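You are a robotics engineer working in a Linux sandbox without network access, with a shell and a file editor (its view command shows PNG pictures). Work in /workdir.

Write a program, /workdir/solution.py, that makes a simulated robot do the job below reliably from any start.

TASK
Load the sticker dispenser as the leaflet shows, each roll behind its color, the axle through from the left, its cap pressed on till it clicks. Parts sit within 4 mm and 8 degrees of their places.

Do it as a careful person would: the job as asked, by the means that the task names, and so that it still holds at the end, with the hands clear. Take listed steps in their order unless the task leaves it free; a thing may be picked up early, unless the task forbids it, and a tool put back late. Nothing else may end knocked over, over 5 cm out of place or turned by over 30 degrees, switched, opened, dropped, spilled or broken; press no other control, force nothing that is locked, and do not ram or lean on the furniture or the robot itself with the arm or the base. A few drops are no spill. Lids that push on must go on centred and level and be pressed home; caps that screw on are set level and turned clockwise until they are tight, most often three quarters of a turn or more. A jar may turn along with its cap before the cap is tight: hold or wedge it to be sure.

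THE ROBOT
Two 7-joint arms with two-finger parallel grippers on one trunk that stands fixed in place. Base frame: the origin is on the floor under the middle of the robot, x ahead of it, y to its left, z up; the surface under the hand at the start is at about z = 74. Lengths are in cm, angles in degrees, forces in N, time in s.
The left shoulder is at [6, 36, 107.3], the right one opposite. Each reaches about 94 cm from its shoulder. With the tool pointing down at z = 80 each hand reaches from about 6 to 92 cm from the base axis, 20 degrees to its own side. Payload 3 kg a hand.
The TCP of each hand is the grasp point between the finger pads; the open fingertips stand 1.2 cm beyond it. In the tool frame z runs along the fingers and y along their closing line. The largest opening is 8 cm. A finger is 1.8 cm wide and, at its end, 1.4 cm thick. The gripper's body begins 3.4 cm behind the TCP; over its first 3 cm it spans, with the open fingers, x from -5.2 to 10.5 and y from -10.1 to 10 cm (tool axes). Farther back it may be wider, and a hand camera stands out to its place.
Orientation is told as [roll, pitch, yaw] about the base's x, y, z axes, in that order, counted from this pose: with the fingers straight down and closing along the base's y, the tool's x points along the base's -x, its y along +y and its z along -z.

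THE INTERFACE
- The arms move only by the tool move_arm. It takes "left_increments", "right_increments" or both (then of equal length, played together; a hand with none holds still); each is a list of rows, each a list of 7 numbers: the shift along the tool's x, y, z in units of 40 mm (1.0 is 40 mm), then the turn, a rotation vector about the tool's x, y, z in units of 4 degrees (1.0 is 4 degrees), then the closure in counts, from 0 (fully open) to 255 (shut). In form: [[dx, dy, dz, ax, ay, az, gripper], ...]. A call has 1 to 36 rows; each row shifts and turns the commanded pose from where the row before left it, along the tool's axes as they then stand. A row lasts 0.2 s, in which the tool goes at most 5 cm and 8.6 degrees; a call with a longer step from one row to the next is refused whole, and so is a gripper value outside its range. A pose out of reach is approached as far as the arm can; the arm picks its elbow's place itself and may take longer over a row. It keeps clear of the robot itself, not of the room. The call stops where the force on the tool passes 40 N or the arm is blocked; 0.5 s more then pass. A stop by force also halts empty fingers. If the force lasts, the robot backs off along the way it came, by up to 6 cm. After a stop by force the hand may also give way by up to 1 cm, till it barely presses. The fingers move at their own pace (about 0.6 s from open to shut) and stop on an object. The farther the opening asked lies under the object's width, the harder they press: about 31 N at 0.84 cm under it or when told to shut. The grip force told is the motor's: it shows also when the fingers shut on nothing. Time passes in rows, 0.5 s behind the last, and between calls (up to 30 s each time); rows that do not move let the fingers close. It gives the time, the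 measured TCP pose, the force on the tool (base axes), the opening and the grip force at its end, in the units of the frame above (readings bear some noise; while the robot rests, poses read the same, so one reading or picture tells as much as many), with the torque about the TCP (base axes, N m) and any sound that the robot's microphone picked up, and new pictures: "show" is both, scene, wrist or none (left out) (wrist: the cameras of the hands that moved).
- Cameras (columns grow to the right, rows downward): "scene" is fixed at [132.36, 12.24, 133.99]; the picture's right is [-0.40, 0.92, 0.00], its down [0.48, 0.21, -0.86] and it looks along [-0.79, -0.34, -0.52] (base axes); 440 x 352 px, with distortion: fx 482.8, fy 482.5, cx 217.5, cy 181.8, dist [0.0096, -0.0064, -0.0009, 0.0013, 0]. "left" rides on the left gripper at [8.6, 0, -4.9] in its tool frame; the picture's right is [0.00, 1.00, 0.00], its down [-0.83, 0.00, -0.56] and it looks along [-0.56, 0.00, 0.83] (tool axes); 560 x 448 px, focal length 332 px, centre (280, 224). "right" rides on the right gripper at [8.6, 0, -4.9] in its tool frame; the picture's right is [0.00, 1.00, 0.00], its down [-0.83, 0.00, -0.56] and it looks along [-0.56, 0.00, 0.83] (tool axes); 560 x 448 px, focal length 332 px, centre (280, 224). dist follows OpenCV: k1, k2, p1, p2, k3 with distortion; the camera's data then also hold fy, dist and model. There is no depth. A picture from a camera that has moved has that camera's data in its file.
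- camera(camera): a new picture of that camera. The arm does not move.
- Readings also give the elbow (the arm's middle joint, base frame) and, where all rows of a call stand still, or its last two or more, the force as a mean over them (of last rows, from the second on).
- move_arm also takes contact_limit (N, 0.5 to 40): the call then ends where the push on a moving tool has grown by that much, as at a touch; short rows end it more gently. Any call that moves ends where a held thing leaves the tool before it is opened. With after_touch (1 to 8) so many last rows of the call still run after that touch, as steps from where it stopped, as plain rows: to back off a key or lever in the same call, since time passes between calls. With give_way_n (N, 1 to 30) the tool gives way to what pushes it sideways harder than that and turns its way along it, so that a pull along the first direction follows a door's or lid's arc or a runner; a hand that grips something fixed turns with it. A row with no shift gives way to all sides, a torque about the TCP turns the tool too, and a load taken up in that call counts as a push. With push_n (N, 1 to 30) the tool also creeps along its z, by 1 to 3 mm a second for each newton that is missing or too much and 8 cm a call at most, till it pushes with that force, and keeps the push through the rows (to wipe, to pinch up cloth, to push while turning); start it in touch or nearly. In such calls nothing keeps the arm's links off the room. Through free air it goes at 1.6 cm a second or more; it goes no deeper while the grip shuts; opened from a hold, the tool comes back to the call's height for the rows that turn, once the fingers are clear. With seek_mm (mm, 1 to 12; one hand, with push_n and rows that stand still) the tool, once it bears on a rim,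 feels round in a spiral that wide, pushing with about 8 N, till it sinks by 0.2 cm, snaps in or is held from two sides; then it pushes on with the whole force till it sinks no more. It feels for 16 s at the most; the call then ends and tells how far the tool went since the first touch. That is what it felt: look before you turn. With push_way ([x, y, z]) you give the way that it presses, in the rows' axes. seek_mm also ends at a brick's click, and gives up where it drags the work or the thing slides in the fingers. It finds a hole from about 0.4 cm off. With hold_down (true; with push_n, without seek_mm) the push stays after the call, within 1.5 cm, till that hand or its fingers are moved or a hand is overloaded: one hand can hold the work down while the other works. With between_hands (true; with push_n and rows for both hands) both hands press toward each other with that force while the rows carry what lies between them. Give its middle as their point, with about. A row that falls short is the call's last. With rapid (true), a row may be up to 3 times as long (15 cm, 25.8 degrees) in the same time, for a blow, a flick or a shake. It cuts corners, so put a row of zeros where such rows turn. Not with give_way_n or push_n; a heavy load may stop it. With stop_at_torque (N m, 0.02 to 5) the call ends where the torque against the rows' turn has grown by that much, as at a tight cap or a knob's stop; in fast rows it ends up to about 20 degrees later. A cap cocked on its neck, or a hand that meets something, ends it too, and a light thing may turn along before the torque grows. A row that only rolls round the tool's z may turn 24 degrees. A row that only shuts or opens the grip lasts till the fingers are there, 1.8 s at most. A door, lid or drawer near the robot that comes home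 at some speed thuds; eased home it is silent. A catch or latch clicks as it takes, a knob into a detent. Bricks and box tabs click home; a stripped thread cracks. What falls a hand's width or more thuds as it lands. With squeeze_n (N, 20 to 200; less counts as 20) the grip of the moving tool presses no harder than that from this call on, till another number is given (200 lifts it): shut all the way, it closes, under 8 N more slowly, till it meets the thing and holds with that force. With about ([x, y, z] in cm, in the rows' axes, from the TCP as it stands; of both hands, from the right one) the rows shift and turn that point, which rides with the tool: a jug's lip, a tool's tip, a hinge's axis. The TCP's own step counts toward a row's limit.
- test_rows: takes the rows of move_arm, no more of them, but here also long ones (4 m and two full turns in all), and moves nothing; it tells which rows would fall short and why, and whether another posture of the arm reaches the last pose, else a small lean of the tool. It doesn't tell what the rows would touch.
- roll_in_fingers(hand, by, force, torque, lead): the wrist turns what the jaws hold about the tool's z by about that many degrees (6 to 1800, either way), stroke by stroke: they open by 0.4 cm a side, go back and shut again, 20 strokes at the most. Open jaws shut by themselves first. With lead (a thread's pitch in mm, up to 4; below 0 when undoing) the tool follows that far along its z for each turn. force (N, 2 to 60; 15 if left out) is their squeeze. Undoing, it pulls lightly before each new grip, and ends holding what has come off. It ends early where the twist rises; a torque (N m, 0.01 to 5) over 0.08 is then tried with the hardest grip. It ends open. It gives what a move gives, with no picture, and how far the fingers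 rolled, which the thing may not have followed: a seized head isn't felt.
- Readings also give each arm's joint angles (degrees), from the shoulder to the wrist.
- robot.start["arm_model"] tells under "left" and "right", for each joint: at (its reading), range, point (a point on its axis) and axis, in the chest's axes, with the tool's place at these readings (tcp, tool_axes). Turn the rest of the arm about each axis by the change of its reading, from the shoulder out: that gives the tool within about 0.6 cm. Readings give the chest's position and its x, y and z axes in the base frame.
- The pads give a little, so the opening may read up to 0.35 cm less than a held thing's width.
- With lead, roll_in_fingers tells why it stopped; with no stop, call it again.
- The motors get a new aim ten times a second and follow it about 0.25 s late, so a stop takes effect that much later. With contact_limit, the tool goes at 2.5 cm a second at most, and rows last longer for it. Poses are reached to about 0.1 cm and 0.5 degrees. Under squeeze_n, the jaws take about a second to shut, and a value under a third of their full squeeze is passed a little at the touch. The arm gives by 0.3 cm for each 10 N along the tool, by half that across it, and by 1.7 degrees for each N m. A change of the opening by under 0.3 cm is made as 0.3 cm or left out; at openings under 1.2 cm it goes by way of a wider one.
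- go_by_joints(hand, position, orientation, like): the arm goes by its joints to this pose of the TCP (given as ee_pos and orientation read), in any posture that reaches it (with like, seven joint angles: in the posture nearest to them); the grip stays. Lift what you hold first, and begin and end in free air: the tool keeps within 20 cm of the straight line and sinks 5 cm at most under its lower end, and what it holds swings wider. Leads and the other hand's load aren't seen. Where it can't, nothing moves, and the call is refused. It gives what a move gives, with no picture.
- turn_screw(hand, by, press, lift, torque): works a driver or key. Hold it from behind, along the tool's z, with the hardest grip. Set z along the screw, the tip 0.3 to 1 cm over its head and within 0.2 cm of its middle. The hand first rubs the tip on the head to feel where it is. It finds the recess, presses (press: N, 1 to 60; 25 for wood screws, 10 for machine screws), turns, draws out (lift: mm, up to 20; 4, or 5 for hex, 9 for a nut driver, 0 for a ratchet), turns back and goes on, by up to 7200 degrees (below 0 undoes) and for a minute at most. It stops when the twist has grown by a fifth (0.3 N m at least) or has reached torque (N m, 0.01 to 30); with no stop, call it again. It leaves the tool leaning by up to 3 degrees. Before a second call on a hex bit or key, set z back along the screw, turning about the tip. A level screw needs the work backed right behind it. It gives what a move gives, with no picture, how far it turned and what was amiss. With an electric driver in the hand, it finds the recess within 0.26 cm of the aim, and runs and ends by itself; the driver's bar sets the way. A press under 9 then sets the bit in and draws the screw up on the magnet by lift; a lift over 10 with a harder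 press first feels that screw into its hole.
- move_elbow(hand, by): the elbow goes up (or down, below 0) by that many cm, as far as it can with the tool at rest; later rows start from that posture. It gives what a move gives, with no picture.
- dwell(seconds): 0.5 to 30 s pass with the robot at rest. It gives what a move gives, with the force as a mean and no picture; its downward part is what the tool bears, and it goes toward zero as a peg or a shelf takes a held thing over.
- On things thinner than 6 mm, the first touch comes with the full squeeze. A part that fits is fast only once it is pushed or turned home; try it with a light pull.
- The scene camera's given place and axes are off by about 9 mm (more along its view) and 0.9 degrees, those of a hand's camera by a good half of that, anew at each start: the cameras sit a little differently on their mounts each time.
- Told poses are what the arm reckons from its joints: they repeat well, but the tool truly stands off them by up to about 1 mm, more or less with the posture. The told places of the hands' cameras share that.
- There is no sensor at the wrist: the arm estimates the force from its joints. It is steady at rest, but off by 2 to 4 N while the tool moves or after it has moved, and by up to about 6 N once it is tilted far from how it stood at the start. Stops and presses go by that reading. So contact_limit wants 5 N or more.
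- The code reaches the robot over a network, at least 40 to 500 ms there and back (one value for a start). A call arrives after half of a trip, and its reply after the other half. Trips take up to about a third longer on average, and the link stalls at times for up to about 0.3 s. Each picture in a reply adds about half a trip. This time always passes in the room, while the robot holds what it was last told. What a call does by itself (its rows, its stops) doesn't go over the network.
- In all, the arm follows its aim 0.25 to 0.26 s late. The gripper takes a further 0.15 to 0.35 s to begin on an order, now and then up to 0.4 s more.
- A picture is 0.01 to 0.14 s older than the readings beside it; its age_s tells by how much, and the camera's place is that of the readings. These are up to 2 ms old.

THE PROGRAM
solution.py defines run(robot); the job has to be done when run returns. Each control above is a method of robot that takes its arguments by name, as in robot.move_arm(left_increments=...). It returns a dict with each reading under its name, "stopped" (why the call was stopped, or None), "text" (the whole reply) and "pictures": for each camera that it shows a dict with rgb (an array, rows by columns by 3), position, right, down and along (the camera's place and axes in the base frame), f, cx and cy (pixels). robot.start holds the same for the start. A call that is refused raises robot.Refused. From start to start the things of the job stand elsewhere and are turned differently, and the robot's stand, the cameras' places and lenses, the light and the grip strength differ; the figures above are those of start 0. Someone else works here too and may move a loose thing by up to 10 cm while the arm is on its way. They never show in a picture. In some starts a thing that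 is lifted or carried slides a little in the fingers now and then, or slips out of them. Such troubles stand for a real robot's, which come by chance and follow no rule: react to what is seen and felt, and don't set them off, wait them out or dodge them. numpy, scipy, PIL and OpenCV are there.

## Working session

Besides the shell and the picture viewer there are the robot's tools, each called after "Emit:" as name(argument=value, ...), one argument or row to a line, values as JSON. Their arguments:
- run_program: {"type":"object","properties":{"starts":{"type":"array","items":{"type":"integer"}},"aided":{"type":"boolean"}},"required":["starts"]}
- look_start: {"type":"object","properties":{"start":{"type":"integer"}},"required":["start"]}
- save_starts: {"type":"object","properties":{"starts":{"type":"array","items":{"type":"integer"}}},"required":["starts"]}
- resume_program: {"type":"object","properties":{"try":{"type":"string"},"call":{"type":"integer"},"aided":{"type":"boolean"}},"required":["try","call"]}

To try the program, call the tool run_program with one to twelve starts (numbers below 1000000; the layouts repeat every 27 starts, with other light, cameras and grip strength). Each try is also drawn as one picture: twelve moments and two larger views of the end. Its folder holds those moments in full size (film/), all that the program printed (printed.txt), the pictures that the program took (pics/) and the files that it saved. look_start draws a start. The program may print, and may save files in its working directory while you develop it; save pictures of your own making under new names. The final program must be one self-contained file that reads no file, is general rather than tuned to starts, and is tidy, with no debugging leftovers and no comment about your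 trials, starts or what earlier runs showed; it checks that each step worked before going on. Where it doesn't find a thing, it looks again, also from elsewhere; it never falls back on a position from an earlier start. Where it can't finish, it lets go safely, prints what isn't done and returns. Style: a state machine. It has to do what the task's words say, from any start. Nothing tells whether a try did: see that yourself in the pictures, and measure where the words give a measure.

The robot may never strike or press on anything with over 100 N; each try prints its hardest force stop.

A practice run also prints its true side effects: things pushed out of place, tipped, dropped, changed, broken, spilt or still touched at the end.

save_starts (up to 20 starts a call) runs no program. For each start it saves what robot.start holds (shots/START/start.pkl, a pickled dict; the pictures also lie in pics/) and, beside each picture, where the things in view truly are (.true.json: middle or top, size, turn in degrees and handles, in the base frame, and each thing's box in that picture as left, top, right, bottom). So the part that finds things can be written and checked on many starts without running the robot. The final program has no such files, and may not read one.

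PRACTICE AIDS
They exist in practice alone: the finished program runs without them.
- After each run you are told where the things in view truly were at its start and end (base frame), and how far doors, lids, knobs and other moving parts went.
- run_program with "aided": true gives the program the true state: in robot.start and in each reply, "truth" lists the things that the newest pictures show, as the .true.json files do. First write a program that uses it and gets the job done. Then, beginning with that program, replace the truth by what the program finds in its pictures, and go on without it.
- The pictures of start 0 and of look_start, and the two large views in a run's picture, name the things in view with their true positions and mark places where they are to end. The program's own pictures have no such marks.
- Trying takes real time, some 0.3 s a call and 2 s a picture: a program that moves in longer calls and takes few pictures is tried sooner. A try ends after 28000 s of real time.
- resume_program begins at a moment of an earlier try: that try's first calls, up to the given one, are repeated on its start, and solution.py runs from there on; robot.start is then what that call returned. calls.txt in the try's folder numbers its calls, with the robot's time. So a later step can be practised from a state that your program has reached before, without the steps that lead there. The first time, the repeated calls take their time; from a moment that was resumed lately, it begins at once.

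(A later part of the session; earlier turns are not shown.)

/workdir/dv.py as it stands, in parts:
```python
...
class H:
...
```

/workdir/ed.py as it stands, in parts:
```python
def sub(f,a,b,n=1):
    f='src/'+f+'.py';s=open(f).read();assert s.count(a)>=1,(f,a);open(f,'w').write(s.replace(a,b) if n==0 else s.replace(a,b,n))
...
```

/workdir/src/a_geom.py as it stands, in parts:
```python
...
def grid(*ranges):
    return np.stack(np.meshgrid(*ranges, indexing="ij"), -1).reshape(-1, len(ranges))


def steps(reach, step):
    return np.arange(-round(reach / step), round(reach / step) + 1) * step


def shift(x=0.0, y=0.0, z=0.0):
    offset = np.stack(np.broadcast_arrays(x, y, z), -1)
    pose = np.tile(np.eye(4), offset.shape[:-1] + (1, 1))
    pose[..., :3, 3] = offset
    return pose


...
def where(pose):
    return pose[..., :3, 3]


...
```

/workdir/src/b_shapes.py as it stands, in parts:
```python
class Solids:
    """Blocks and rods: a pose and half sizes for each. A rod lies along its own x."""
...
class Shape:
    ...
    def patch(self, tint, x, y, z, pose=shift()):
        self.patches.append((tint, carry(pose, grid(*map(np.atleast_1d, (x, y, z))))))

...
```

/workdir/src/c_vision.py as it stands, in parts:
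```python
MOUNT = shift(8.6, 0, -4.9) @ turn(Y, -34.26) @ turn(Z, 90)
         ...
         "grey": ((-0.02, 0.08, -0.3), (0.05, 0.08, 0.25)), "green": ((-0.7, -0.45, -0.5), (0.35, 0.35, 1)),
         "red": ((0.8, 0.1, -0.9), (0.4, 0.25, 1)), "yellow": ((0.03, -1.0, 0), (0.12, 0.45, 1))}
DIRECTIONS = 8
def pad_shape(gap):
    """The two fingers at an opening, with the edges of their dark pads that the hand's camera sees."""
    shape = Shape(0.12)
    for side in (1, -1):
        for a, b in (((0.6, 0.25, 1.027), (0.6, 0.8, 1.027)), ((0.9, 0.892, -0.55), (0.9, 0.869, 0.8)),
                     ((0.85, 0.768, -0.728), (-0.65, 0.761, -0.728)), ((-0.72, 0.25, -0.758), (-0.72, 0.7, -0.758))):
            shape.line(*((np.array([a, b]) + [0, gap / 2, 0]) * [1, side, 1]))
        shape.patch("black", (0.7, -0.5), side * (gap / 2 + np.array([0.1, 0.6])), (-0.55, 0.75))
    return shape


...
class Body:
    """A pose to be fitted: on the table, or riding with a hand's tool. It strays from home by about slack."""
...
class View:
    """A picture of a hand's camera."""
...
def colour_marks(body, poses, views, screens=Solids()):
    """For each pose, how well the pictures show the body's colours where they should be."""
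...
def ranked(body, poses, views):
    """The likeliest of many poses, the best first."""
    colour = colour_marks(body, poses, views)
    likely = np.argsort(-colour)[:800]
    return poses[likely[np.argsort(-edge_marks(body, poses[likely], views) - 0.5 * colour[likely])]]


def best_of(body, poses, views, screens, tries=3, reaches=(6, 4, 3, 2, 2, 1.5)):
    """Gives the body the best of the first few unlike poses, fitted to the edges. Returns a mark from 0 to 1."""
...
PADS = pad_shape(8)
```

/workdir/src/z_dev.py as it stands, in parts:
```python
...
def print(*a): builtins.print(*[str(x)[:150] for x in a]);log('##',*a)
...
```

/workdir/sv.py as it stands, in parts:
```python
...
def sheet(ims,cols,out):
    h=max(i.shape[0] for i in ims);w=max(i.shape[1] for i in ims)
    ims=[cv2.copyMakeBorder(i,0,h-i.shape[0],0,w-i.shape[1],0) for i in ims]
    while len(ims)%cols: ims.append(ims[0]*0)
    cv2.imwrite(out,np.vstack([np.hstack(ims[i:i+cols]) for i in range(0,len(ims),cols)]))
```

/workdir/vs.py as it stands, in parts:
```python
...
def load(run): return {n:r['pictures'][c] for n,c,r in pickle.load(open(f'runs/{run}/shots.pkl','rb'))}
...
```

```bash
cd /workdir && cat src/g_job.py
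```

```text
# For each hand: where its camera stands, the point of the table that it looks at, and its yaw.
OUTLOOKS = {"right": [((44, -20, 117), (47, -19), 0), ((60, -17, 116), (76, -17), 0), ((58, -22, 114), (60, 2), 80)],
            "left": [((44, 6, 117), (48, 2), -10), ((58, 12, 116), (75, 6), -20), ((52, 4, 115), (58, -26), -75)]}
NUDGES = [(0, 0)] + [(reach * np.cos(angle), reach * np.sin(angle)) for reach, first in ((0.14, 0), (0.28, 0.5))
                     for angle in (np.array([0, 2, 1, 3]) + first) * np.pi / 2]
PATIENCE = 12
PRESS = 32

State = enum.Enum("State", "SURVEY PLAN APPROACH GRASP CARRY BACK_UP INSERT PRESS RELEASE VERIFY "
                           "RECOVER PUT_BACK SEARCH SCAN STAND_CLEAR END")


class Job:
    """The state machine. Each state's method does one step, checks it, and returns the next state."""

    def __init__(self, robot):
        self.robot, self.bench = robot, Bench()
        self.hands = [Hand(robot, "right", pointing(42, -28, 130)), Hand(robot, "left", pointing(42, 30, 130))]
        self.planner = Planner(self.bench, self.hands)
        self.views, self.lost = [], {}
        self.choice = self.site = None
        self.surveyed, self.clicked, self.setbacks = False, False, 0

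    def run(self):
        state = State.SURVEY
        while state is not State.END and self.setbacks < 2 * PATIENCE:
            if self.setbacks >= PATIENCE and state in (State.SURVEY, State.PLAN, State.SCAN):
                state = State.STAND_CLEAR
            try:
                state = getattr(self, state.name.lower())()
            except (Setback, self.robot.Refused) as setback:
                print(f"Setback in {state.name}: {setback}")
                self.setbacks += 1
                state = State.RECOVER
        missing = [part.name for part in self.bench.parts if not part.seated]
        print("Not in place: " + ", ".join(missing) if missing else "The dispenser is loaded.")

    # Moving about and looking.

    def travel(self, hand, goal):
        if within(hand.aim, goal, 3, 15):
            return hand.slide(goal)
        for route in self.planner.routes(hand, goal):
            try:
                hand.swing(*route[0])
            except self.robot.Refused:
                continue
            for stop in route[1:]:
                hand.swing(*stop)
            return
        raise Setback(f"no free way for the {hand.side} arm")

    def park(self, hand):
        if apart(hand.aim, hand.park)[0] > 1:
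            self.travel(hand, hand.park)

    def look_from(self, hand, pose):
        self.park(self.planner.other(hand))
        self.travel(hand, pose)
        if hand.opening < 8:
            hand.grip(8)
        return hand.look()

    def look_round(self):
        """Pictures of the whole bench, each time from a little elsewhere."""
        aside = turn(Z, 100 * self.setbacks)[:3, 0] * 5 * (self.setbacks > 0)
        return [self.look_from(hand, outlook(eye + aside, (*target, self.bench.level) + 2 * aside, yaw))
                for hand in self.hands for eye, target, yaw in OUTLOOKS[hand.side]]

    def tick_off(self, part):
        self.bench.seat(part)
        self.setbacks = 0

    def lose(self, thing, pose):
        self.lost[thing], thing.pose = pose, None

    def sight(self, thing, view):
        if not self.bench.track(thing, view):
            self.lose(thing, thing.pose)
            raise Setback(f"the {thing.name} is not where it should be")

    def holding(self):
        gap, width = self.choice.hand.gap, self.choice.grasp.width
        return abs(gap - width) < min(0.5, 0.7 * width)

    def check_grip(self):
        if not self.holding():
            raise Setback(f"the {self.choice.part.name} is not in the fingers")

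    def let_go(self, opening):
        part, hand = self.choice.part, self.choice.hand
        hand.grip(opening)
        hand.load, part.hand, part.pose = None, None, hand.pose @ part.pose

    def tool_poses(self):
        """The way of the tool for the part as it lies in the fingers."""
        choice = self.choice
        return choice.site @ choice.placing.way @ choice.placing.seat @ inverse(choice.part.pose)

    def lead_in(self, start, end, leeway):
        """Leads the part from start to end, feeling about where it catches. Tells whether it got there."""
        hand = self.choice.hand
        along, length = unit(where(end) - where(start)), apart(start, end)[0]
        across = np.array([np.cross(along, end[:3, 1]), end[:3, 1]])
        hand.trail.append(start)
        for nudge in NUDGES:
            aside = shift(*np.array(nudge) @ across)
            hand.settle(aside @ start)
            missing = hand.feel(aside @ end)
            self.check_grip()
            if missing < leeway:
                return True
            start = shift(*-min(missing + 0.8, length) * along) @ end
            hand.slide(aside @ start, 0.5)
        return False

    # The states.

    def survey(self):
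        bench = self.bench
        for hand in self.hands:
            hand.slide(raised(hand.aim, max(1, 108 - where(hand.aim)[2])))
        self.views += self.look_round()
        for hand in self.hands:
            calibrate_on_fingers(hand, [view for view in self.views if view.hand is hand])
        bench.clear()
        for thing in bench.things:
            if thing is bench.axle:
                bench.lay_out(self.views)
            if not bench.find(thing, self.views):
                raise Setback(f"the {thing.name} is not to be seen")
            if thing is bench.frame:
                calibrate(bench, self.views, (10, 8, 6, 4, 3, 2, 2))
            if thing is bench.axle:
                bench.add_cradle()
        calibrate(bench, self.views, (3, 2, 2, 1.5))
        self.surveyed, self.setbacks = True, 0
        return State.PLAN

    def plan(self):
        bench, planner = self.bench, self.planner
        part = next((part for part in bench.parts if not part.seated), None)
        if part is None:
            return State.STAND_CLEAR
        if part is bench.parts[0] and not self.frame_in_place():
            self.site = planner.site()
            if self.site is None:
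                raise Setback("there is no place to load the dispenser")
            if not self.frame_in_place():
                part = bench.frame
        site = self.site if part is bench.frame else bench.frame.pose
        self.choice = planner.choose(part, part.fitting, site[None])
        if not self.choice:
            self.choice, self.setbacks = planner.turning(part), self.setbacks + 1
        if not self.choice:
            self.lose(part, part.pose)
            raise Setback(f"there is no way to take the {part.name}")
        return State.APPROACH

    def frame_in_place(self):
        return self.site is not None and within(self.site, self.bench.frame.pose, 1.5, 6)

    def approach(self):
        choice = self.choice
        view = self.look_from(choice.hand, lookout(raised(choice.pick, HOVER)))
        self.sight(choice.part, view)
        return State.PLAN if self.bench.is_reversed(choice.part, [view]) else State.GRASP

    def grasp(self):
        choice = self.choice
        part, hand, grasp, pick = choice.part, choice.hand, choice.grasp, choice.pick
        threaded = choice.placing.backing and part.is_at(self.bench.way_in(part))
        self.travel(hand, raised(pick, HOVER))
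        hand.grip(grasp.opening)
        hand.trail = [raised(pick, LIFT)]
        hand.advance(pick)
        hand.settle(pick)
        hand.grip(0)
        choice.origin, hand.load, part.hand, part.pose = pick @ inverse(grasp.pose), part, hand, inverse(grasp.pose)
        self.check_grip()
        if threaded:
            hand.trail = list(self.tool_poses()[:-1])
        hand.withdraw()
        self.check_grip()
        return State.CARRY

    def carry(self):
        choice, bench = self.choice, self.bench
        if self.assembling():
            self.travel(choice.hand, lookout(self.tool_poses()[0]))
            self.check_grip()
            view = choice.hand.look()
            bench.has_slid(choice.part, view)
            self.sight(bench.frame, view)
            choice.site = bench.frame.pose
        self.travel(choice.hand, self.tool_poses()[0])
        self.check_grip()
        return State.BACK_UP if choice.placing.backing else State.INSERT

    def assembling(self):
        return self.choice.placing is self.choice.part.fitting and self.choice.part is not self.bench.frame

    def back_up(self):
        hand, backing = self.choice.hand, self.choice.placing.backing
        helper = self.planner.other(hand)
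        above, behind, against = self.choice.site @ backing.ways[self.choice.backing]
        hand.slide(self.tool_poses()[-3])
        helper.grip(backing.opening)
        self.travel(helper, above)
        helper.advance(behind)
        helper.advance(against, 0.5)
        return State.INSERT

    def insert(self):
        part, hand, bench = self.choice.part, self.choice.hand, self.bench
        *_, start, end = self.tool_poses()
        pressed = self.choice.placing is bench.cap.fitting
        if pressed:
            end = shift(*0.2 * self.choice.site[:3, 0]) @ end
        hand.advance(start)
        hand.sounds.clear()
        if not self.lead_in(start, end, 0.3 if self.assembling() else 0.9):
            raise Setback(f"the {part.name} does not go in")
        if self.choice.placing is bench.bar.fitting and bench.has_slid(part, hand.look()):
            raise Setback("the guide bar has caught on its pins")
        return State.PRESS if pressed else State.RELEASE

    def press(self):
        """Squeezes the cap onto the axle between the two hands, harder and harder till it clicks."""
        hand, onward = self.choice.hand, self.choice.site[:3, 0]
        helper = self.planner.other(hand)

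        def close_in(by, helper_by):
            move(self.robot, {hand: shift(*-by * onward) @ hand.aim, helper: shift(*helper_by * onward) @ helper.aim}, 1)

        for _ in range(20):
            close_in(0.12, 0.12)
            if hand.sounds or max(np.linalg.norm([hand.force, helper.force], axis=1)) > PRESS:
                break
        close_in(-0.2, -0.5)
        self.check_grip()
        self.clicked = bool(hand.sounds)
        if not self.clicked:
            raise Setback("the cap does not click")
        return State.RELEASE

    def release(self):
        hand = self.choice.hand
        helper = self.planner.other(hand)
        self.let_go(self.choice.placing.play)
        self.choice.part.pose = self.choice.site @ self.choice.placing.seat
        hand.trail = [raised(hand.aim, HOVER)]
        helper.withdraw()
        self.park(helper)
        hand.withdraw()
        return State.VERIFY

    def verify(self):
        part, hand, bench = self.choice.part, self.choice.hand, self.bench
        view = self.look_from(hand, lookout(hand.aim))
        if not self.assembling():
            self.sight(part, view)
            return State.PLAN
        self.sight(bench.frame, view)
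        if not bench.sits(part, view):
            raise Setback(f"the {part.name} is not to be seen in its place")
        self.tick_off(part)
        return State.PLAN

    def recover(self):
        """Gets the hands out into free air, and decides how to go on."""
        if not self.choice:
            return State.SEARCH if self.surveyed else State.SURVEY
        part, hand = self.choice.part, self.choice.hand
        helper = self.planner.other(hand)
        hand.grip(hand.opening)
        if hand.load and not self.holding():
            if hand.gap > 0.2 and apart(hand.pose @ part.pose, self.choice.origin)[0] > 1:
                hand.feel(raised(hand.aim, self.bench.level + 2 - where(hand.aim)[2]))
            self.let_go(self.choice.grasp.opening if hand.gap > 0.2 else 0)
            self.lose(part, part.pose)
            hand.trail = [raised(hand.aim, max(1, self.bench.level + 16 - where(hand.aim)[2]))]
        elif not hand.load and part.pose is not None:
            self.lose(part, part.pose)
        helper.withdraw()
        self.park(helper)
        hand.withdraw()
        if not hand.load:
            return State.SEARCH
        self.choice.tries += 1
        return State.PUT_BACK if self.lost or self.choice.tries > 1 else State.CARRY

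    def put_back(self):
        choice, hand = self.choice, self.choice.hand
        end = choice.origin @ inverse(choice.part.pose)
        self.travel(hand, raised(end, LIFT))
        if not self.lead_in(raised(end, LIFT), end, 0.9):
            hand.feel(end)
        self.let_go(choice.grasp.opening)
        self.lose(choice.part, choice.part.pose)
        hand.withdraw()
        return State.SEARCH

    def search(self):
        """Looks from several sides at the place where a lost part is thought to be."""
        if not self.lost:
            return State.PLAN
        bench, part = self.bench, min(self.lost, key=self.bench.in_order.index)
        spot = where(self.lost[part])
        views = [self.look_from(hand, pose) for hand, pose in self.planner.vantages(spot)] or self.look_round()
        if bench.locate(part, views, self.lost[part], bench.ground(0.6, spot, 16)) < BEYOND_DOUBT:
            part.pose = None
            return State.SCAN
        del self.lost[part]
        if np.linalg.norm((where(part.pose) - spot)[:2]) > 11:
            self.lose(part, part.pose)
            self.setbacks += 1
        elif part is not bench.frame and part.is_at(bench.way_in(part)[-1:]) and (self.clicked or part is not bench.cap):
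            self.tick_off(part)
        return State.SEARCH

    def scan(self):
        """Looks over the whole bench for where to search next."""
        part = min(self.lost, key=self.bench.in_order.index)
        self.setbacks += 1
        self.bench.locate(part, self.look_round(), self.lost[part], self.bench.ground(0.6))
        self.lose(part, part.pose)
        return State.SEARCH

    def stand_clear(self):
        for hand in self.hands:
            hand.withdraw()
        if any(hand.load for hand in self.hands):
            self.put_back()
        for hand in self.hands:
            self.park(hand)
        return State.END


def run(robot):
    Job(robot).run()
```

```bash
cd /workdir && for f in t23.py t8.py dv.py mk.sh lg.sh par.sh t21.py rc.py ed.py t20.py; do echo "=== $f"; cat $f; done; ls runs | tail -50; ls shots; df -h . | tail -1; nproc
```

```text
=== t23.py
from rc import *
import re
def pic(rgb): 
    m=MOUNT;return dict(rgb=rgb,position=where(m),right=m[:3,0],down=m[:3,1],along=m[:3,2],f=332.4,cx=280,cy=224)
F=sorted(glob.glob('/workdir/runs/023_start149/p*.png'),key=lambda f:int(re.findall(r'p(\d+).png',f)[0]))[:3]
h=H();V=[View(h,pic(cv2.imread(f)[...,::-1]),8) for f in F]
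h.table_colour = np.median([view.colours[::4, ::4] for view in V], axis=(0, 1, 2));print(h.table_colour)
pads = Body(PADS, shift(), (0.5, 0.5, 0.5, 0.01, 0.01, 0.01), h)
offsets = grid(steps(1.5, 0.08), steps(1.5, 0.08), steps(2.7, 0.15));P=shift(*(offsets @ MOUNT[:3, :3].T).T)
c=colour_marks(pads,P,V);k=np.argsort(-c)[:8000];e=edge_marks(pads,P[k],V)
for j in np.argsort(-e)[:4]: print('edge',offsets[k[j]],j,c[k[j]],e[j])
for j in np.argsort(-e[:800]-.5*c[k[:800]])[:3]: print('rank',offsets[k[j]],j,c[k[j]],e[j])
print(best_of(pads,P[k[np.argsort(-e)]],V,Solids(),1),best_of(pads,ranked(pads,P,V),V,Solids(),1))
p=P[k[e.argmax()]]
for _,s in PADS.patches: print(V[0].read(V[0].colours,V[0].project(carry(p,s)))-h.table_colour)
=== t8.py
from dv import *
import sys
KEY=['frame','leaflet','green','yellow','red','plate0','plate1','axle','cap','bar']
for i in map(int,sys.argv[1:]):
    t0=time.time();hs,V=load(i);T=tposes(i);B=Bench()
    mk=[calibrate_on_fingers(h,[v for v in V if v.hand is h]) for h in hs.values()]
    for t in B.things:
        if t is B.frame: t.slack[2]=.5
        if t is B.axle: B.lay_out(V)
        if t is B.cap: B.add_cradle()
        mk.append(B.search(t,V,t.rests[:1]))
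        if t is B.frame: calibrate(B,V,(10,8,6,4,3,2,2))
    calibrate(B,V,(3,2,2,1.5))
    P={k:t.pose if t.pose is not None else shift() for k,t in zip(KEY,B.things)}
    if np.linalg.norm(where(P['plate0'])-where(T['plate0']))>3: T['plate0'],T['plate1']=T['plate1'],T['plate0']
    err=[np.linalg.norm((where(P[n])-where(T[n]))[:2]) for n in P]
    fk=[]
    if len(sys.argv)>5:
      for t in B.things[:1]+B.things[2:6]+B.things[7:]:
        keep=t.pose,B.holders;B.holders=B.holders+t.shape.solids.at(t.pose);fk.append(B.search(t,V,t.rests[:1]));t.pose,B.holders=keep
    print(i,'fk',(100*np.array(fk)).astype(int),'mk',(100*np.array(mk)).astype(int),'err',(10*np.array(err)).round().astype(int),'lvl %.2f'%(B.level-T['frame'][2,3]),'edge %.1f'%(where(inverse(B.row)@B.drops.poses[0])[1]+45),'%.0f'%(time.time()-t0),flush=True)
    pickle.dump(({h:hs[h].mount.pose for h in hs},P,{h:hs[h].table_colour for h in hs},(B.level,B.holders,B.bounds,B.drops,B.row) if 0 else (B.level,*[vars(s) for s in (B.holders,B.bounds,B.drops)],B.row)),open(f'v/cal_{i}.pkl','wb'))
=== dv.py
import sv,pickle,cv2,time
from sv import sheet
for f in ('a_geom','b_shapes','c_vision','d_bench','e_plan'): exec(open(f'src/{f}.py').read())
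np.set_printoptions(suppress=True,precision=2,linewidth=200)
class H:
    def __init__(s): s.mount=Body(None,MOUNT,[.5]*3+[.5]*3,s); s.table_colour=None;s.load=None
NAMES=['right0','right1','right2','left0','left1','left2']
def load(i,names=NAMES):
    S=sv.shots(i);hs={'left':H(),'right':H()}
    return hs,[View(hs[S[n][0]],S[n][1]['pictures'][S[n][0]],8.0) for n in names]
def tposes(i):
    T=sv.truth(i);g=lambda w:[t for t in T if w in t['name']];o={}
    P=lambda t,yaw:shift(*t['centre'])@turn(Z,yaw)
    t=g('frame')[0];o['frame']=shift(0,0,-3)@P(t,t['yaw'])
    for k,t in enumerate(sorted(g('plate'),key=lambda t:t['centre'][0]+t['centre'][1])): o[f'plate{k}']=P(t,t['yaw'])
    u=g('plate')[0]['yaw']
    for c in ('green','yellow','red'): o[c]=P(g(c)[0],u)
    o['axle']=P(g('dispenser axle')[0],u)
    o['cap']=P(g('cap')[0],0)@ALONG_Z
    t=g('bar')[0];o['bar']=P(t,t['yaw'])
    t=(g('leaflet')+[dict(centre=[104.,3.,0],yaw=-92,foot_top_z=[74.])])[0];o['leaflet']=shift(*t['centre'][:2],t['foot_top_z'][0])@turn(Z,t['yaw'])@shift(0,-9.65,0)
    return o
def draw(v,items,sc=2,crop=True,screens=None,pad=14):
    im=(255*v.rgb[...,::-1]**.7).astype(np.uint8);pts=[]
    for shape,pose,scr in items:
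        _,px,nr,seen=v.edges(shape,pose,scr)
        if seen.sum()<1: continue
        off,w=v.nearest_edges(px[seen],nr[seen],2);pts+=list(zip(px[seen],off,w))
    if not pts: return np.zeros((10,10,3),np.uint8)
    a=np.array([p[0] for p in pts]);lo=np.maximum(a.min(0)-pad,0).astype(int) if crop else np.zeros(2,int);hi=(a.max(0)+pad).astype(int) if crop else v.size
    im=cv2.resize(im[lo[1]:hi[1],lo[0]:hi[0]],None,fx=sc,fy=sc,interpolation=cv2.INTER_CUBIC)
    for q,of,w in pts: cv2.circle(im,tuple(np.round(((q-lo+.5)*sc-.5)*16).astype(int).tolist()),18,(0,255,0) if w>0 and abs(of)<.7 else (0,0,255),-1,cv2.LINE_AA,4)
    return im[::-1,::-1].copy()
def dims(build,p0,obs,reaches,fixed=(),sig=.05):
    """obs: (view,pose,screens)"""
    p=dict(p0);keys=[k for k in p if k not in fixed]
    for reach in reaches:
        sh=build(p);ds=[build({**p,k:p[k]+1e-5}) for k in keys];J=[];R=[];W=[]
        for v,pose,scr in obs:
            pts,px,nr,seen=v.edges(sh,pose,scr)
            if seen.sum()<4: continue
            off,w=v.nearest_edges(px[seen],nr[seen],reach);eye=where(inverse(pose)@v.camera)
            J.append(np.stack([((v.project(carry(pose,d.edges(eye)[0]))[0]-px)*nr).sum(1)[seen]/1e-5 if len(d.edges(eye)[0])==len(px) else 0*off for d in ds],1));R.append(off);W.append(w)
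        J,R,W=map(np.concatenate,(J,R,W));e=R
        for _ in range(5):
            w=W/(1+(e/(.3*reach))**2);x=np.linalg.solve(J.T*w@J+np.eye(len(keys))/sig**2,J.T@(w*R));e=R-J@x
        for k,d in zip(keys,x): p[k]+=d
    print('res %.2f'%np.median(abs(e[W>0])),{k:round(float(v),3) for k,v in p.items()})
    return p
SH={'frame':frame_shape(),'plate0':plate_shape(),'plate1':plate_shape(),'axle':axle_shape(),'cap':cap_shape(),'bar':bar_shape(),**{c:roll_shape(c) for c in BAYS}}
def everything(name='cal1.pkl'):
    cal=pickle.load(open(name,'rb'));D={}
    for i in cal:
        hs,V=load(i)
        for h in hs: hs[h].mount.pose=cal[i][0][h]
        D[i]=(hs,V,cal[i][1])
    return D
def others(P,n,v): return sum((SH[m].solids.at(P[m]) for m in SH if m!=n),v.fingers)
=== mk.sh
cd /workdir; cat src/a_geom.py src/b_shapes.py src/c_vision.py src/d_bench.py src/e_plan.py src/f_hand.py src/g_job.py $([ "$1" = final ] || echo src/z_dev.py) > solution.py; python -c "import ast;ast.parse(open('solution.py').read())"
=== lg.sh
for d in runs/$1*/; do echo "== $d"; grep -E "${3:-TRACK|##|row |PLANNED|REFUSED|snap|LOCATE}" $d/log.txt | sed 's/(.* hand)//; s/  */ /g' | cut -c1-${2:-150}; done
=== par.sh
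export OMP_NUM_THREADS=1; f=$1; shift; timeout 570 python $f 0 "$@" > /tmp/o1 2>&1 & timeout 570 python $f 1 "$@" > /tmp/o2 2>&1; wait; cat /tmp/o1 /tmp/o2 | sort -s -k1,1V
=== t21.py
from rc import *
def cases(runs,maxper=3):
    out=[];seen=collections.Counter()
    for run in runs:
        for r in recs(run):
            if 'middle' not in r: continue
            T=[x for v in r['views'] for x in v['truth'] if WORD[r['name']] in x['name']]
            key=(r['dir'],r['name'],r['reach']>30,str(sorted({str(x['centre']) for x in T})))
            near=T and min(np.linalg.norm((x['centre'][:2]-np.array(r['middle'])[:2])) for x in T)<r['reach']
            seen[key,bool(near)]+=1
            if seen[key,bool(near)]<=maxper: out.append(r)
    return out
if __name__=='__main__':
  for r in cases(sys.argv[3:],int(sys.argv[2]))[int(sys.argv[1])::2]:
    if os.environ.get('ONLY','') not in r['name']: continue
    B,t,V=restore(r);t.pose=None;t0=time.time()
    m=B.locate(t,V,r.get('last',shift(*r['middle'][:2],80)),B.ground(.6,r['middle'],r['reach']))
    print(r['id'],t.name,len(V),r['reach'],'%.0fs %.2f'%(time.time()-t0,m),str(B.dbg).replace('np.float64(','').replace(')',''),'e%.1f'%np.linalg.norm(err(t,V)[0]),t.pose[2,:3],flush=True)
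=== rc.py
from dv import *
import glob,sys,os
def recs(run):
    out=[]
    for f in sorted(glob.glob(f'runs/{run}*/rec.pkl')):
        R=pickle.load(open(f,'rb'))
        for k,r in enumerate(R): r['dir']=os.path.dirname(f);r['id']=r['dir'][5:].replace('_start','_')+':%d'%k
        out+=R
    return out
def restore(r):
    B=Bench();B.level=r['level'];B.holders,B.bounds,B.margins=(Solids(**d) for d in r['solids']);hs={}
    for s,(m,c) in r['hands'].items(): h=hs[s]=H();h.mount.pose=m;h.table_colour=c;h.side=s
    for t,(p,side,seated) in zip(B.things,r['things']):
        t.pose=t.home=p;t.seated=seated
        if seated: B.seat(t)
        if side: t.hand=hs[side];hs[side].load=t
    if len(B.margins.rods)==3:
        m=B.margins+B.bounds[[1]];m.poses[:,2,3]=B.level+.6-40;m.halves[:,2]=40;B.margins=m+block(span(22),(0,20),(-76,.6)).at(B.leaflet.pose)
    V=[View(hs[v['side']],dict(v['pic'],rgb=cv2.imread(r['dir']+'/p%d.png'%v['n'])[...,::-1]),v['gap']) for v in r['views']]
    for v,w in zip(V,r['views']): v.truth=w['truth']
    return B,next(t for t in B.things if t.name==r['name']),V
WORD={'frame':'frame','left plate':'plate','right plate':'plate','axle':'dispenser axle','cap':'cap','guide bar':'bar','leaflet':'leaflet',**{c+' roll':c for c in BAYS}}
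def err(t,V):
    T=[x for v in V for x in v.truth if WORD[t.name] in x['name']]
    if t.pose is None or not T: return np.full(3,np.nan),np.nan,np.nan,np.nan
    P=t.placed(V[0])@shift(0,0,3*(t.name=='frame'));x=min(T,key=lambda x:np.linalg.norm(x['centre']-where(P)))
    return P[:3,:3].T@(where(P)-x['centre']),(heading(P)-x['yaw']+45)%90-45,np.degrees(np.arcsin(np.clip(P[2,0],-1,1))),x['tilt']
def show(r,sc=1,crop=False,pose=None,k=0,pad=14):
    B,t,V=restore(r);t.pose=r['result'] if pose is None else pose;v=V[k]
    if t.pose is None: return (255*v.rgb[::-1,::-1,::-1]**.7).astype(np.uint8)
    im=draw(v,[(t.shape,t.placed(v),B.solids(t))],sc=sc,crop=crop,pad=pad);cv2.putText(im,'%s %.2f'%(r['id'],r['mark']),(4,14),0,.45,(255,255,0),1);return im
if __name__=='__main__':
    ims=[]
    for a in sys.argv[1:]:
        run,ks=a.split(':');R=recs(run.replace('_','_start'))
        for k in ks.split(','): r=R[int(k)];ims+=[show(r,k=j) for j in range(min(int(os.environ.get('NV',1)),len(r['views'])))]
    sheet([cv2.resize(i,(420,336),interpolation=cv2.INTER_AREA) for i in ims],4,'v/a.png')
=== ed.py
def sub(f,a,b,n=1):
    f='src/'+f+'.py';s=open(f).read();assert s.count(a)>=1,(f,a);open(f,'w').write(s.replace(a,b) if n==0 else s.replace(a,b,n))
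def cut(f,a,z,b):
    f='src/'+f+'.py';s=open(f).read();i=s.index(a);j=s.index(z,i+1) if z else len(s);open(f,'w').write(s[:i]+b+s[j:])
=== t20.py
from t11 import *
# random resting poses for each part: how many steps till it can be fitted
rng=np.random.default_rng(int(sys.argv[1]))
for i in map(int,sys.argv[3:]):
    B,PL=setup(i);s=PL.site();B.frame.pose=s;out=[]
    for p in B.parts:
        if any(w in p.name for w in sys.argv[2].split(',')):
            rests={'plate':p.rests[1:],'roll':p.rests[1:],'axle':p.rests[1:],'cap':[*p.rests,p.rests[0]@turn(Z,180)],'bar':[p.rests[0]@turn(X,90)]}[p.name.split()[-1]]
            p0=p.pose
            for rest in rests:
                while 1:
                    t=rng.random();q=where(p0)*t+where(s)*(1-t)+rng.normal(size=3)*4
                    pose=B.on_table(q,rng.random()*360)@rest
                    if (B.solids(p)+B.margins+B.bounds).distance(carry(pose,p.shape.edges(X+Y)[0])).min()>0.1: break
                p.pose=pose;o=p.name[:1]+p.name[-3:]+':';t0=time.time()
                for k in range(4):
                    c=PL.choose(p,p.fitting,s[None])
                    if c: o+='F%s%d'%(c.hand.side[0],[g is c.grasp for g in p.fitting.grasps].index(True));break
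                    c=PL.turning(p)
                    if not c: o+='NONE';break
                    o+=('T%d'%[c.placing is t for t in p.turnings].index(True) if any(c.placing is t for t in p.turnings) else 'm')+c.hand.side[0]+'>';p.pose=c.site@c.placing.seat
                out.append(o+'(%.0f)'%(time.time()-t0))
        B.seat(p)
    print(i,*out,flush=True)
014_start115
014_start116
014_start117
014_start118
014_start119
015_start120
015_start121
015_start122
015_start123
015_start124
015_start125
015_start126
016_start101
016_start113
017_start101
017_start104
017_start113
018_start102
018_start104
018_start107
018_start113
018_start119
018_start125
019_start104
019_start107
019_start113
019_start125
020_start104
020_start107
020_start113
020_start125
020_start130
020_start131
020_start132
020_start133
021_start100
022_start140
022_start141
022_start142
022_start143
022_start144
022_start145
023_start140
023_start141
023_start142
023_start145
023_start146
023_start147
023_start148
023_start149
0
1
10
11
12
13
14
15
16
17
18
19
2
20
200
201
202
203
204
205
206
207
208
209
21
210
211
212
213
214
215
216
217
218
219
22
23
24
25
26
27
28
29
3
4
5
6
7
8
9
/dev/vda        252G  3.3G   78G   5% /
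2
```

```bash
cd /workdir && cat sv.py | head -40; python - <<'E'
import glob,re,cv2,sv
F=sorted(glob.glob('/workdir/runs/023_start149/p*.png'),key=lambda f:int(re.findall(r'p(\d+).png',f)[0]))[:6]
sv.sheet([cv2.imread(f) for f in F],3,'v/a.png')
E
python - <<'E'
import pickle,glob,numpy as np
for i in list(range(30))+list(range(200,220)):
    s=pickle.load(open(f'/workdir/shots/{i}/start.pkl','rb'))
    print(i,[(k,np.median(s['pictures'][k]['rgb'].reshape(-1,3),0).astype(int).tolist(),round(float((s['pictures'][k]['rgb'].max(-1)>=254).mean()),2)) for k in ('left','right')])
E
```

```text
import glob,pickle,cv2,numpy as np
RUNS={int(p.split('start')[1].split('/')[0]):p for p in glob.glob('runs/01[345]_start*/shots.pkl')}
def shots(i): return {n:(c,r) for n,c,r in pickle.load(open(RUNS[i],'rb'))}
def truth(i):
    import tr
    T={(t['name'],tuple(t['centre'])):t for t in tr.truth(i%27) if 'leaflet' in t['name']} if i==107 else {}
    for n,(c,r) in shots(i).items():
        for t in r['truth']: T[(t['name'],tuple(t['centre']))]=t
    return list(T.values())
def sheet(ims,cols,out):
    h=max(i.shape[0] for i in ims);w=max(i.shape[1] for i in ims)
    ims=[cv2.copyMakeBorder(i,0,h-i.shape[0],0,w-i.shape[1],0) for i in ims]
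    while len(ims)%cols: ims.append(ims[0]*0)
    cv2.imwrite(out,np.vstack([np.hstack(ims[i:i+cols]) for i in range(0,len(ims),cols)]))
0 [('left', [193, 169, 140], 0.0), ('right', [174, 157, 131], 0.0)]
1 [('left', [153, 133, 100], 0.0), ('right', [175, 154, 122], 0.01)]
2 [('left', [201, 178, 147], 0.0), ('right', [213, 198, 178], 0.19)]
3 [('left', [186, 159, 124], 0.0), ('right', [139, 123, 103], 0.0)]
4 [('left', [200, 180, 145], 0.0), ('right', [147, 134, 114], 0.0)]
5 [('left', [163, 149, 118], 0.0), ('right', [147, 141, 123], 0.0)]
6 [('left', [180, 161, 131], 0.0), ('right', [198, 180, 144], 0.02)]
7 [('left', [196, 172, 142], 0.0), ('right', [148, 144, 129], 0.0)]
8 [('left', [195, 158, 123], 0.0), ('right', [152, 133, 106], 0.0)]
9 [('left', [154, 137, 109], 0.0), ('right', [181, 171, 143], 0.0)]
10 [('left', [219, 194, 156], 0.01), ('right', [153, 138, 119], 0.0)]
11 [('left', [196, 166, 134], 0.0), ('right', [157, 143, 122], 0.0)]
12 [('left', [228, 203, 161], 0.05), ('right', [192, 181, 151], 0.0)]
13 [('left', [198, 163, 132], 0.0), ('right', [169, 154, 131], 0.0)]
14 [('left', [172, 145, 112], 0.0), ('right', [177, 164, 138], 0.0)]
15 [('left', [178, 147, 111], 0.0), ('right', [162, 148, 123], 0.0)]
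16 [('left', [190, 160, 124], 0.0), ('right', [137, 129, 110], 0.0)]
17 [('left', [197, 172, 136], 0.0), ('right', [181, 165, 134], 0.07)]
18 [('left', [164, 145, 116], 0.0), ('right', [149, 139, 111], 0.0)]
19 [('left', [199, 176, 141], 0.0), ('right', [173, 152, 125], 0.01)]
20 [('left', [158, 142, 112], 0.0), ('right', [132, 123, 107], 0.0)]
21 [('left', [212, 182, 152], 0.05), ('right', [166, 150, 137], 0.0)]
22 [('left', [180, 154, 122], 0.0), ('right', [153, 138, 115], 0.0)]
23 [('left', [193, 170, 132], 0.0), ('right', [192, 178, 149], 0.21)]
24 [('left', [190, 177, 147], 0.0), ('right', [162, 153, 132], 0.0)]
25 [('left', [199, 168, 137], 0.0), ('right', [174, 159, 139], 0.0)]
26 [('left', [165, 143, 109], 0.0), ('right', [166, 137, 103], 0.0)]
27 [('left', [147, 137, 111], 0.0), ('right', [152, 145, 127], 0.0)]
28 [('left', [165, 150, 123], 0.0), ('right', [157, 147, 128], 0.0)]
29 [('left', [201, 172, 133], 0.0), ('right', [157, 142, 115], 0.0)]
200 [('left', [210, 185, 145], 0.0), ('right', [184, 170, 136], 0.0)]
201 [('left', [192, 174, 150], 0.0), ('right', [160, 151, 135], 0.0)]
202 [('left', [192, 165, 129], 0.0), ('right', [178, 166, 139], 0.0)]
203 [('left', [195, 173, 145], 0.0), ('right', [190, 173, 150], 0.02)]
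204 [('left', [196, 169, 130], 0.0), ('right', [151, 138, 114], 0.0)]
205 [('left', [160, 140, 114], 0.0), ('right', [127, 117, 104], 0.0)]
206 [('left', [201, 176, 140], 0.0), ('right', [176, 161, 126], 0.0)]
207 [('left', [154, 145, 117], 0.0), ('right', [156, 142, 114], 0.0)]
208 [('left', [172, 151, 125], 0.0), ('right', [161, 145, 121], 0.0)]
209 [('left', [176, 153, 122], 0.0), ('right', [195, 166, 128], 0.0)]
210 [('left', [150, 133, 102], 0.0), ('right', [162, 150, 123], 0.0)]
211 [('left', [223, 192, 149], 0.04), ('right', [170, 158, 131], 0.0)]
212 [('left', [190, 165, 132], 0.0), ('right', [165, 151, 128], 0.0)]
213 [('left', [165, 147, 116], 0.0), ('right', [162, 149, 118], 0.0)]
214 [('left', [168, 144, 108], 0.0), ('right', [166, 146, 120], 0.0)]
215 [('left', [171, 156, 118], 0.0), ('right', [139, 123, 95], 0.0)]
216 [('left', [199, 173, 138], 0.0), ('right', [153, 141, 118], 0.0)]
217 [('left', [168, 148, 118], 0.0), ('right', [135, 130, 115], 0.0)]
218 [('left', [151, 138, 117], 0.0), ('right', [115, 110, 99], 0.0)]
219 [('left', [184, 160, 133], 0.0), ('right', [170, 156, 128], 0.0)]
```

View /workdir/v/a.png

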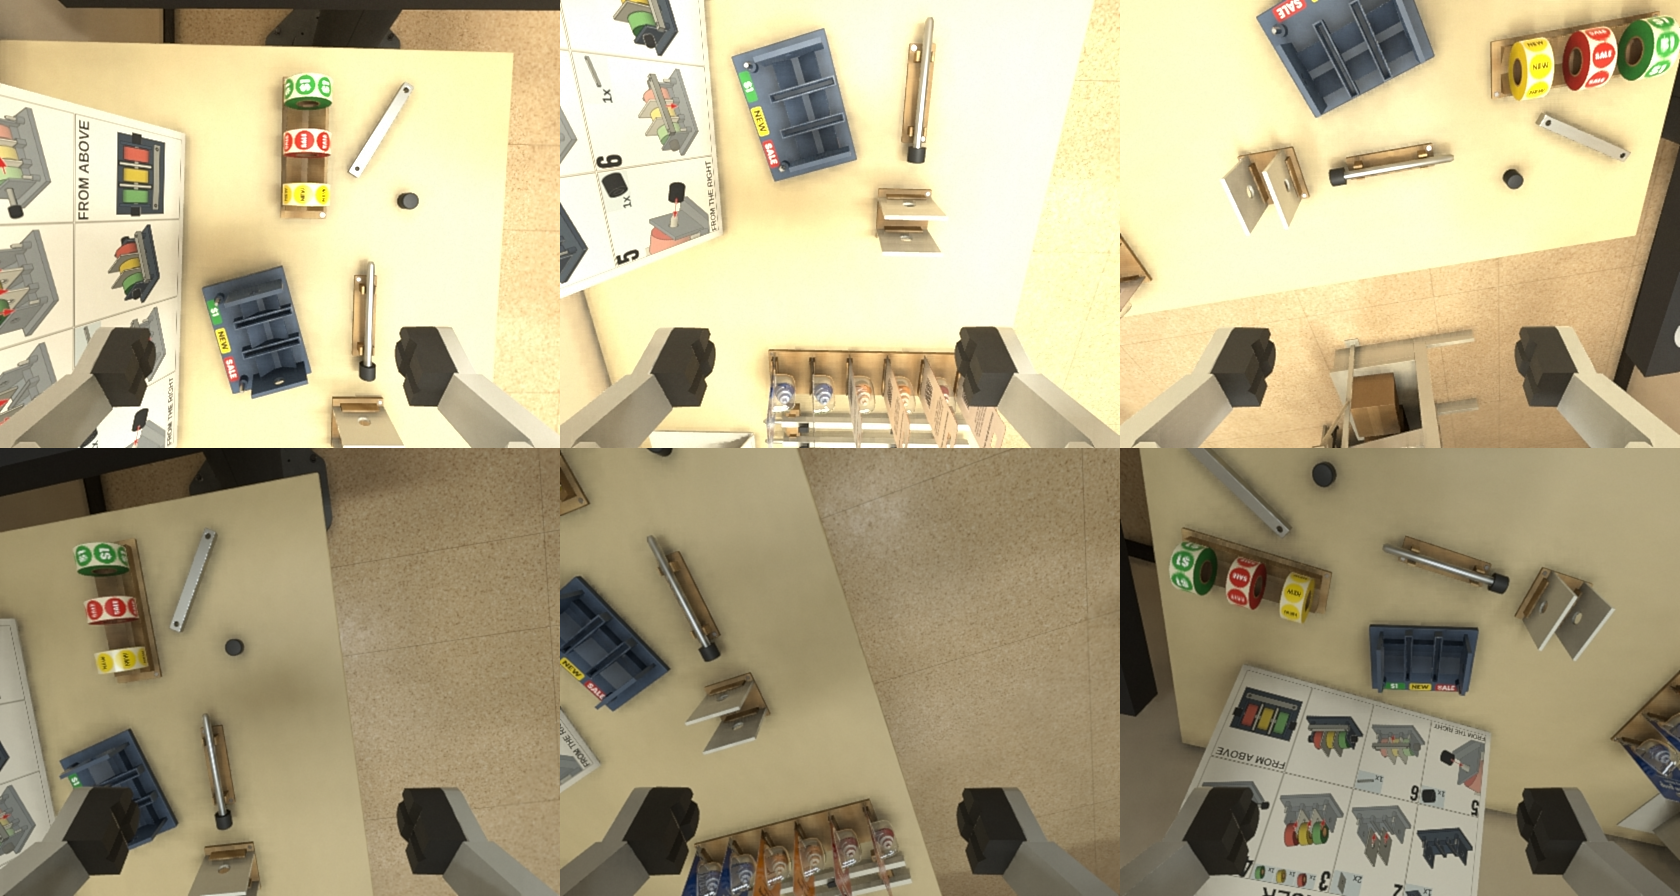

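```bash
cd /workdir && cp -r src old/src_ctx6 && python - <<'E'
from ed import *
sub('c_vision','''"red": ((0.8, 0.1, -0.9), (0.4, 0.25, 1)), "yellow": ((0.03, -1.0, 0), (0.12, 0.45, 1))}''','''"red": ((0.8, 0.1, -0.9), (0.4, 0.25, 1)), "yellow": ((0.03, -1.0, 0), (0.12, 0.45, 1)),
         "dark": ((0, 0.1, -1.5), (0.3, 0.3, 0.6))}''')
sub('c_vision','shape.patch("black", (0.7, -0.5)','shape.patch("dark", (0.7, -0.5)')
E
cat > t24.py <<'E'
from rc import *
def cal(h,V):
    h.table_colour = np.median([view.colours[::4, ::4] for view in V], axis=(0, 1, 2))
    pads = Body(PADS, shift(), (0.5, 0.5, 0.5, 0.01, 0.01, 0.01), h)
    offsets = grid(steps(1.5, 0.08), steps(1.5, 0.08), steps(2.7, 0.15)) @ MOUNT[:3, :3].T
    m=best_of(pads, ranked(pads, shift(*offsets.T), V), V, Solids(), tries=1)
    return '%.2f c%.2f %s'%(m,colour_marks(pads,pads.pose,V),where(pads.pose)@MOUNT[:3,:3])
for i in (list(range(30))+list(range(200,220)))[int(sys.argv[1])::2]:
    s=pickle.load(open(f'/workdir/shots/{i}/start.pkl','rb'));o=[]
    for k in ('left','right'):
        h=H();o.append(cal(h,[View(h,s['pictures'][k],8)]))
    print(i,*o,flush=True)
E
sh par.sh t24.py; python t23.py
```

```text
0 0.72 c0.74 [-0.14 -0.05  0.24] 0.57 c0.73 [-0.19 -0.31 -0.18]
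1 0.61 c0.75 [-0.1  -0.36 -0.37] 0.64 c0.72 [-0.26 -0.61 -0.43]
2 0.59 c0.73 [-0.14  0.39  0.22] 0.63 c0.64 [0.11 0.21 0.23]
3 0.71 c0.74 [-0.06  0.04  0.91] 0.62 c0.68 [ 0.14 -0.21  0.44]
4 0.66 c0.72 [0.01 0.61 1.24] 0.54 c0.64 [ 0.29 -0.38  0.57]
5 0.56 c0.77 [ 0.05 -0.15 -0.08] 0.54 c0.73 [ 0.03 -0.65  0.9 ]
6 0.51 c0.77 [ 0.16 -0.39 -0.58] 0.69 c0.82 [-0.41 -0.02  0.17]
7 0.50 c0.74 [ 0.2   0.25 -0.38] 0.66 c0.73 [ 0.22 -0.01 -0.68]
8 0.65 c0.76 [-0.11 -0.34 -1.  ] 0.63 c0.73 [ 0.05 -0.6   0.34]
9 0.49 c0.74 [ 0.08 -0.61 -0.62] 0.67 c0.75 [-0.22 -0.38  0.2 ]
10 0.59 c0.77 [-0.03 -0.32 -1.2 ] 0.64 c0.68 [-0.13 -0.69  0.28]
11 0.59 c0.71 [ 0.37  0.58 -1.6 ] 0.67 c0.69 [ 0.08 -0.17  0.11]
12 0.69 c0.77 [ 0.56 -0.12  0.06] 0.52 c0.75 [-0.06 -0.04 -0.42]
13 0.48 c0.74 [-0.27 -0.01 -0.07] 0.51 c0.71 [ 0.49 -0.28 -0.39]
14 0.69 c0.76 [-0.13 -0.45  0.92] 0.70 c0.74 [0.11 0.33 0.16]
15 0.53 c0.73 [0.18 0.38 0.22] 0.54 c0.73 [-0.17 -0.25  1.21]
16 0.51 c0.77 [0.71 0.51 0.45] 0.55 c0.71 [ 0.39 -0.24  0.78]
17 0.72 c0.81 [ 0.68 -0.21  0.58] 0.70 c0.73 [-0.02 -0.02  1.3 ]
18 0.61 c0.78 [-0.48  0.23  0.77] 0.57 c0.75 [0.11 0.17 0.89]
19 0.59 c0.76 [-0.67  0.08  0.3 ] 0.67 c0.68 [-0.33  0.34  1.03]
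20 0.68 c0.74 [ 0.37 -0.34  0.06] 0.69 c0.67 [ 0.1  -0.02  1.1 ]
21 0.67 c0.72 [ 0.1  -0.45  0.09] 0.52 c0.66 [-0.31 -0.32  0.77]
22 0.56 c0.76 [-0.47 -0.36  0.67] 0.48 c0.75 [-0.28 -0.39  0.3 ]
23 0.69 c0.77 [ 0.51 -0.62 -0.74] 0.63 c0.67 [ 0.06 -0.3   0.37]
24 0.50 c0.76 [ 0.1  -0.61  0.51] 0.46 c0.71 [-0.63 -0.03 -0.28]
25 0.73 c0.77 [-0.3  -0.19  0.55] 0.65 c0.75 [ 0.12  0.1  -0.48]
26 0.54 c0.77 [-0.33  0.3  -0.17] 0.50 c0.72 [ 0.42 -0.27  0.82]
27 0.62 c0.77 [-0.41 -0.43 -0.53] 0.53 c0.65 [ 0.16  0.11 -0.37]
28 0.48 c0.74 [-0.93  0.05  0.77] 0.68 c0.73 [ 0.17 -0.03 -0.68]
29 0.54 c0.73 [ 0.11 -0.34 -0.26] 0.62 c0.71 [ 0.51  0.26 -0.94]
200 0.54 c0.78 [-0.12 -0.12  0.02] 0.71 c0.74 [ 0.1  -0.14 -0.39]
201 0.54 c0.75 [ 0.23 -0.04 -0.63] 0.58 c0.75 [ 0.5  -0.22  0.39]
202 0.61 c0.73 [-0.31 -0.09 -0.09] 0.66 c0.69 [-0.21 -0.55  0.24]
203 0.68 c0.73 [ 0.26 -0.05  0.29] 0.54 c0.68 [-0.62 -0.07  0.71]
204 0.62 c0.73 [-0.18 -0.45 -0.78] 0.67 c0.69 [0.14 0.06 0.02]
205 0.56 c0.78 [-0.18 -0.26  0.11] 0.59 c0.68 [-0.09  0.31 -0.38]
206 0.55 c0.82 [0.87 0.13 0.36] 0.56 c0.79 [-0.03 -0.12 -0.65]
207 0.57 c0.78 [ 0.18  0.75 -0.13] 0.65 c0.68 [-0.18  0.25 -0.3 ]
208 0.74 c0.78 [ 0.13 -0.05  0.46] 0.58 c0.72 [-0.15 -0.6   0.82]
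209 0.58 c0.76 [ 0.02 -0.17  0.07] 0.72 c0.77 [-0.12 -0.19  0.54]
210 0.70 c0.75 [ 0.03 -0.29  0.45] 0.65 c0.72 [-0.54 -0.52  1.16]
211 0.56 c0.75 [-0.07 -0.08  0.44] 0.59 c0.69 [ 0.2  -0.41  0.78]
212 0.49 c0.73 [ 0.23 -0.38  0.23] 0.59 c0.73 [ 0.01  0.39 -0.23]
213 0.73 c0.77 [-0.65  0.04  0.31] 0.68 c0.73 [ 0.03 -0.25  0.11]
214 0.71 c0.74 [-0.17  0.02  0.32] 0.55 c0.68 [ 0.2   0.06 -0.28]
215 0.69 c0.78 [-0.19 -0.23 -0.23] 0.61 c0.70 [ 0.15 -0.04  0.11]
216 0.58 c0.75 [-0.22  0.04 -0.09] 0.51 c0.75 [-0.35 -0.2   0.26]
217 0.59 c0.78 [-0.23  0.1   1.27] 0.66 c0.69 [0.22 0.25 0.78]
218 0.70 c0.75 [ 0.24 -0.25  0.04] 0.62 c0.63 [0.07 0.17 0.14]
219 0.61 c0.77 [-0.23  0.1   0.39] 0.67 c0.73 [-0.31  0.23 -0.16]
[ 0.02 -0.23 -0.06]
edge [-0.16  0.    1.05] 31 0.7799611875834435 0.6587435753085167
edge [-0.16 -0.08  1.05] 22 0.7861629325618708 0.6009865999795199
edge [-0.16 -0.08  0.9 ] 11 0.7973233215426734 0.5689634733213834
edge [-0.08  0.    1.05] 20 0.7871618747841456 0.5169429659786104
rank [-0.16  0.    1.05] 31 0.7799611875834435 0.6587435753085167
rank [-0.16 -0.08  1.05] 22 0.7861629325618708 0.6009865999795199
rank [-0.16 -0.08  0.9 ] 11 0.7973233215426734 0.5689634733213834
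0.7730447826401614 0.7730447826401614
[[ 0.04  0.08 -1.14]
 [ 0.07  0.04 -1.19]
 [ 0.03  0.09 -1.15]
 [ 0.06  0.04 -1.23]
 [ 0.05  0.06 -1.16]
 [ 0.06  0.05 -1.16]
 [ 0.02  0.07 -1.21]
 [ 0.06  0.06 -1.15]]
[[ 0.07  0.   -1.32]
 [ 0.07  0.02 -1.28]
 [ 0.06  0.03 -1.38]
 [ 0.06  0.03 -1.3 ]
 [ 0.08  0.01 -1.3 ]
 [ 0.09 -0.   -1.33]
 [ 0.05  0.06 -1.33]
 [ 0.09 -0.02 -1.32]]
```

```bash
cd /workdir && ls runs/023_start149 | head -20; ls runs/023_start149/pics | head -20; cat runs/023_start149/pics/$(ls runs/023_start149/pics | grep json | sed -n 5p); for d in runs/0[12]*; do echo -n "$(basename $d):$(ls $d/pics 2>/dev/null| wc -l) "; done
```

```text
calls.txt
film
film.png
log.txt
p10.png
p104.png
p107.png
p110.png
p115.png
p118.png
p121.png
p124.png
p127.png
p13.png
p130.png
p135.png
p138.png
p141.png
p146.png
p149.png
000_left.json
000_left.png
000_right.json
000_right.png
000_scene.json
000_scene.png
008_right.json
008_right.png
012_right.json
012_right.png
016_right.json
016_right.png
022_left.json
022_left.png
026_left.json
026_left.png
029_left.json
029_left.png
033_left.json
033_left.png
{"position": [59.88, -16.97, 115.97], "right": [-0.0041, 1.0, -0.0015], "down": [0.9341, 0.0044, 0.3569], "along": [0.3569, 0.0001, -0.9341], "f": 332.4, "cx": 280.0, "cy": 224.0, "age_s": 0.112}010_start0:0 011_start0:0 012_start0:0 013_start100:0 013_start101:0 013_start102:0 013_start103:0 013_start104:0 013_start105:0 013_start106:0 013_start107:0 013_start108:0 013_start109:0 013_start110:0 013_start111:0 014_start112:0 014_start113:0 014_start114:0 014_start115:0 014_start116:0 014_start117:0 014_start118:0 014_start119:0 015_start120:0 015_start121:0 015_start122:0 015_start123:0 015_start124:0 015_start125:0 015_start126:0 016_start101:0 016_start113:0 017_start101:0 017_start104:0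 017_start113:0 018_start102:0 018_start104:0 018_start107:0 018_start113:0 018_start119:0 018_start125:0 019_start104:0 019_start107:0 019_start113:0 019_start125:0 020_start104:98 020_start107:124 020_start113:140 020_start125:98 020_start130:98 020_start131:110 020_start132:108 020_start133:156 021_start100:6 022_start140:236 022_start141:198 022_start142:116 022_start143:224 022_start144:146 022_start145:154 023_start140:168 023_start141:154 023_start142:104 023_start145:130 023_start146:240 023_start147:140 023_start148:80 023_start149:256 
```

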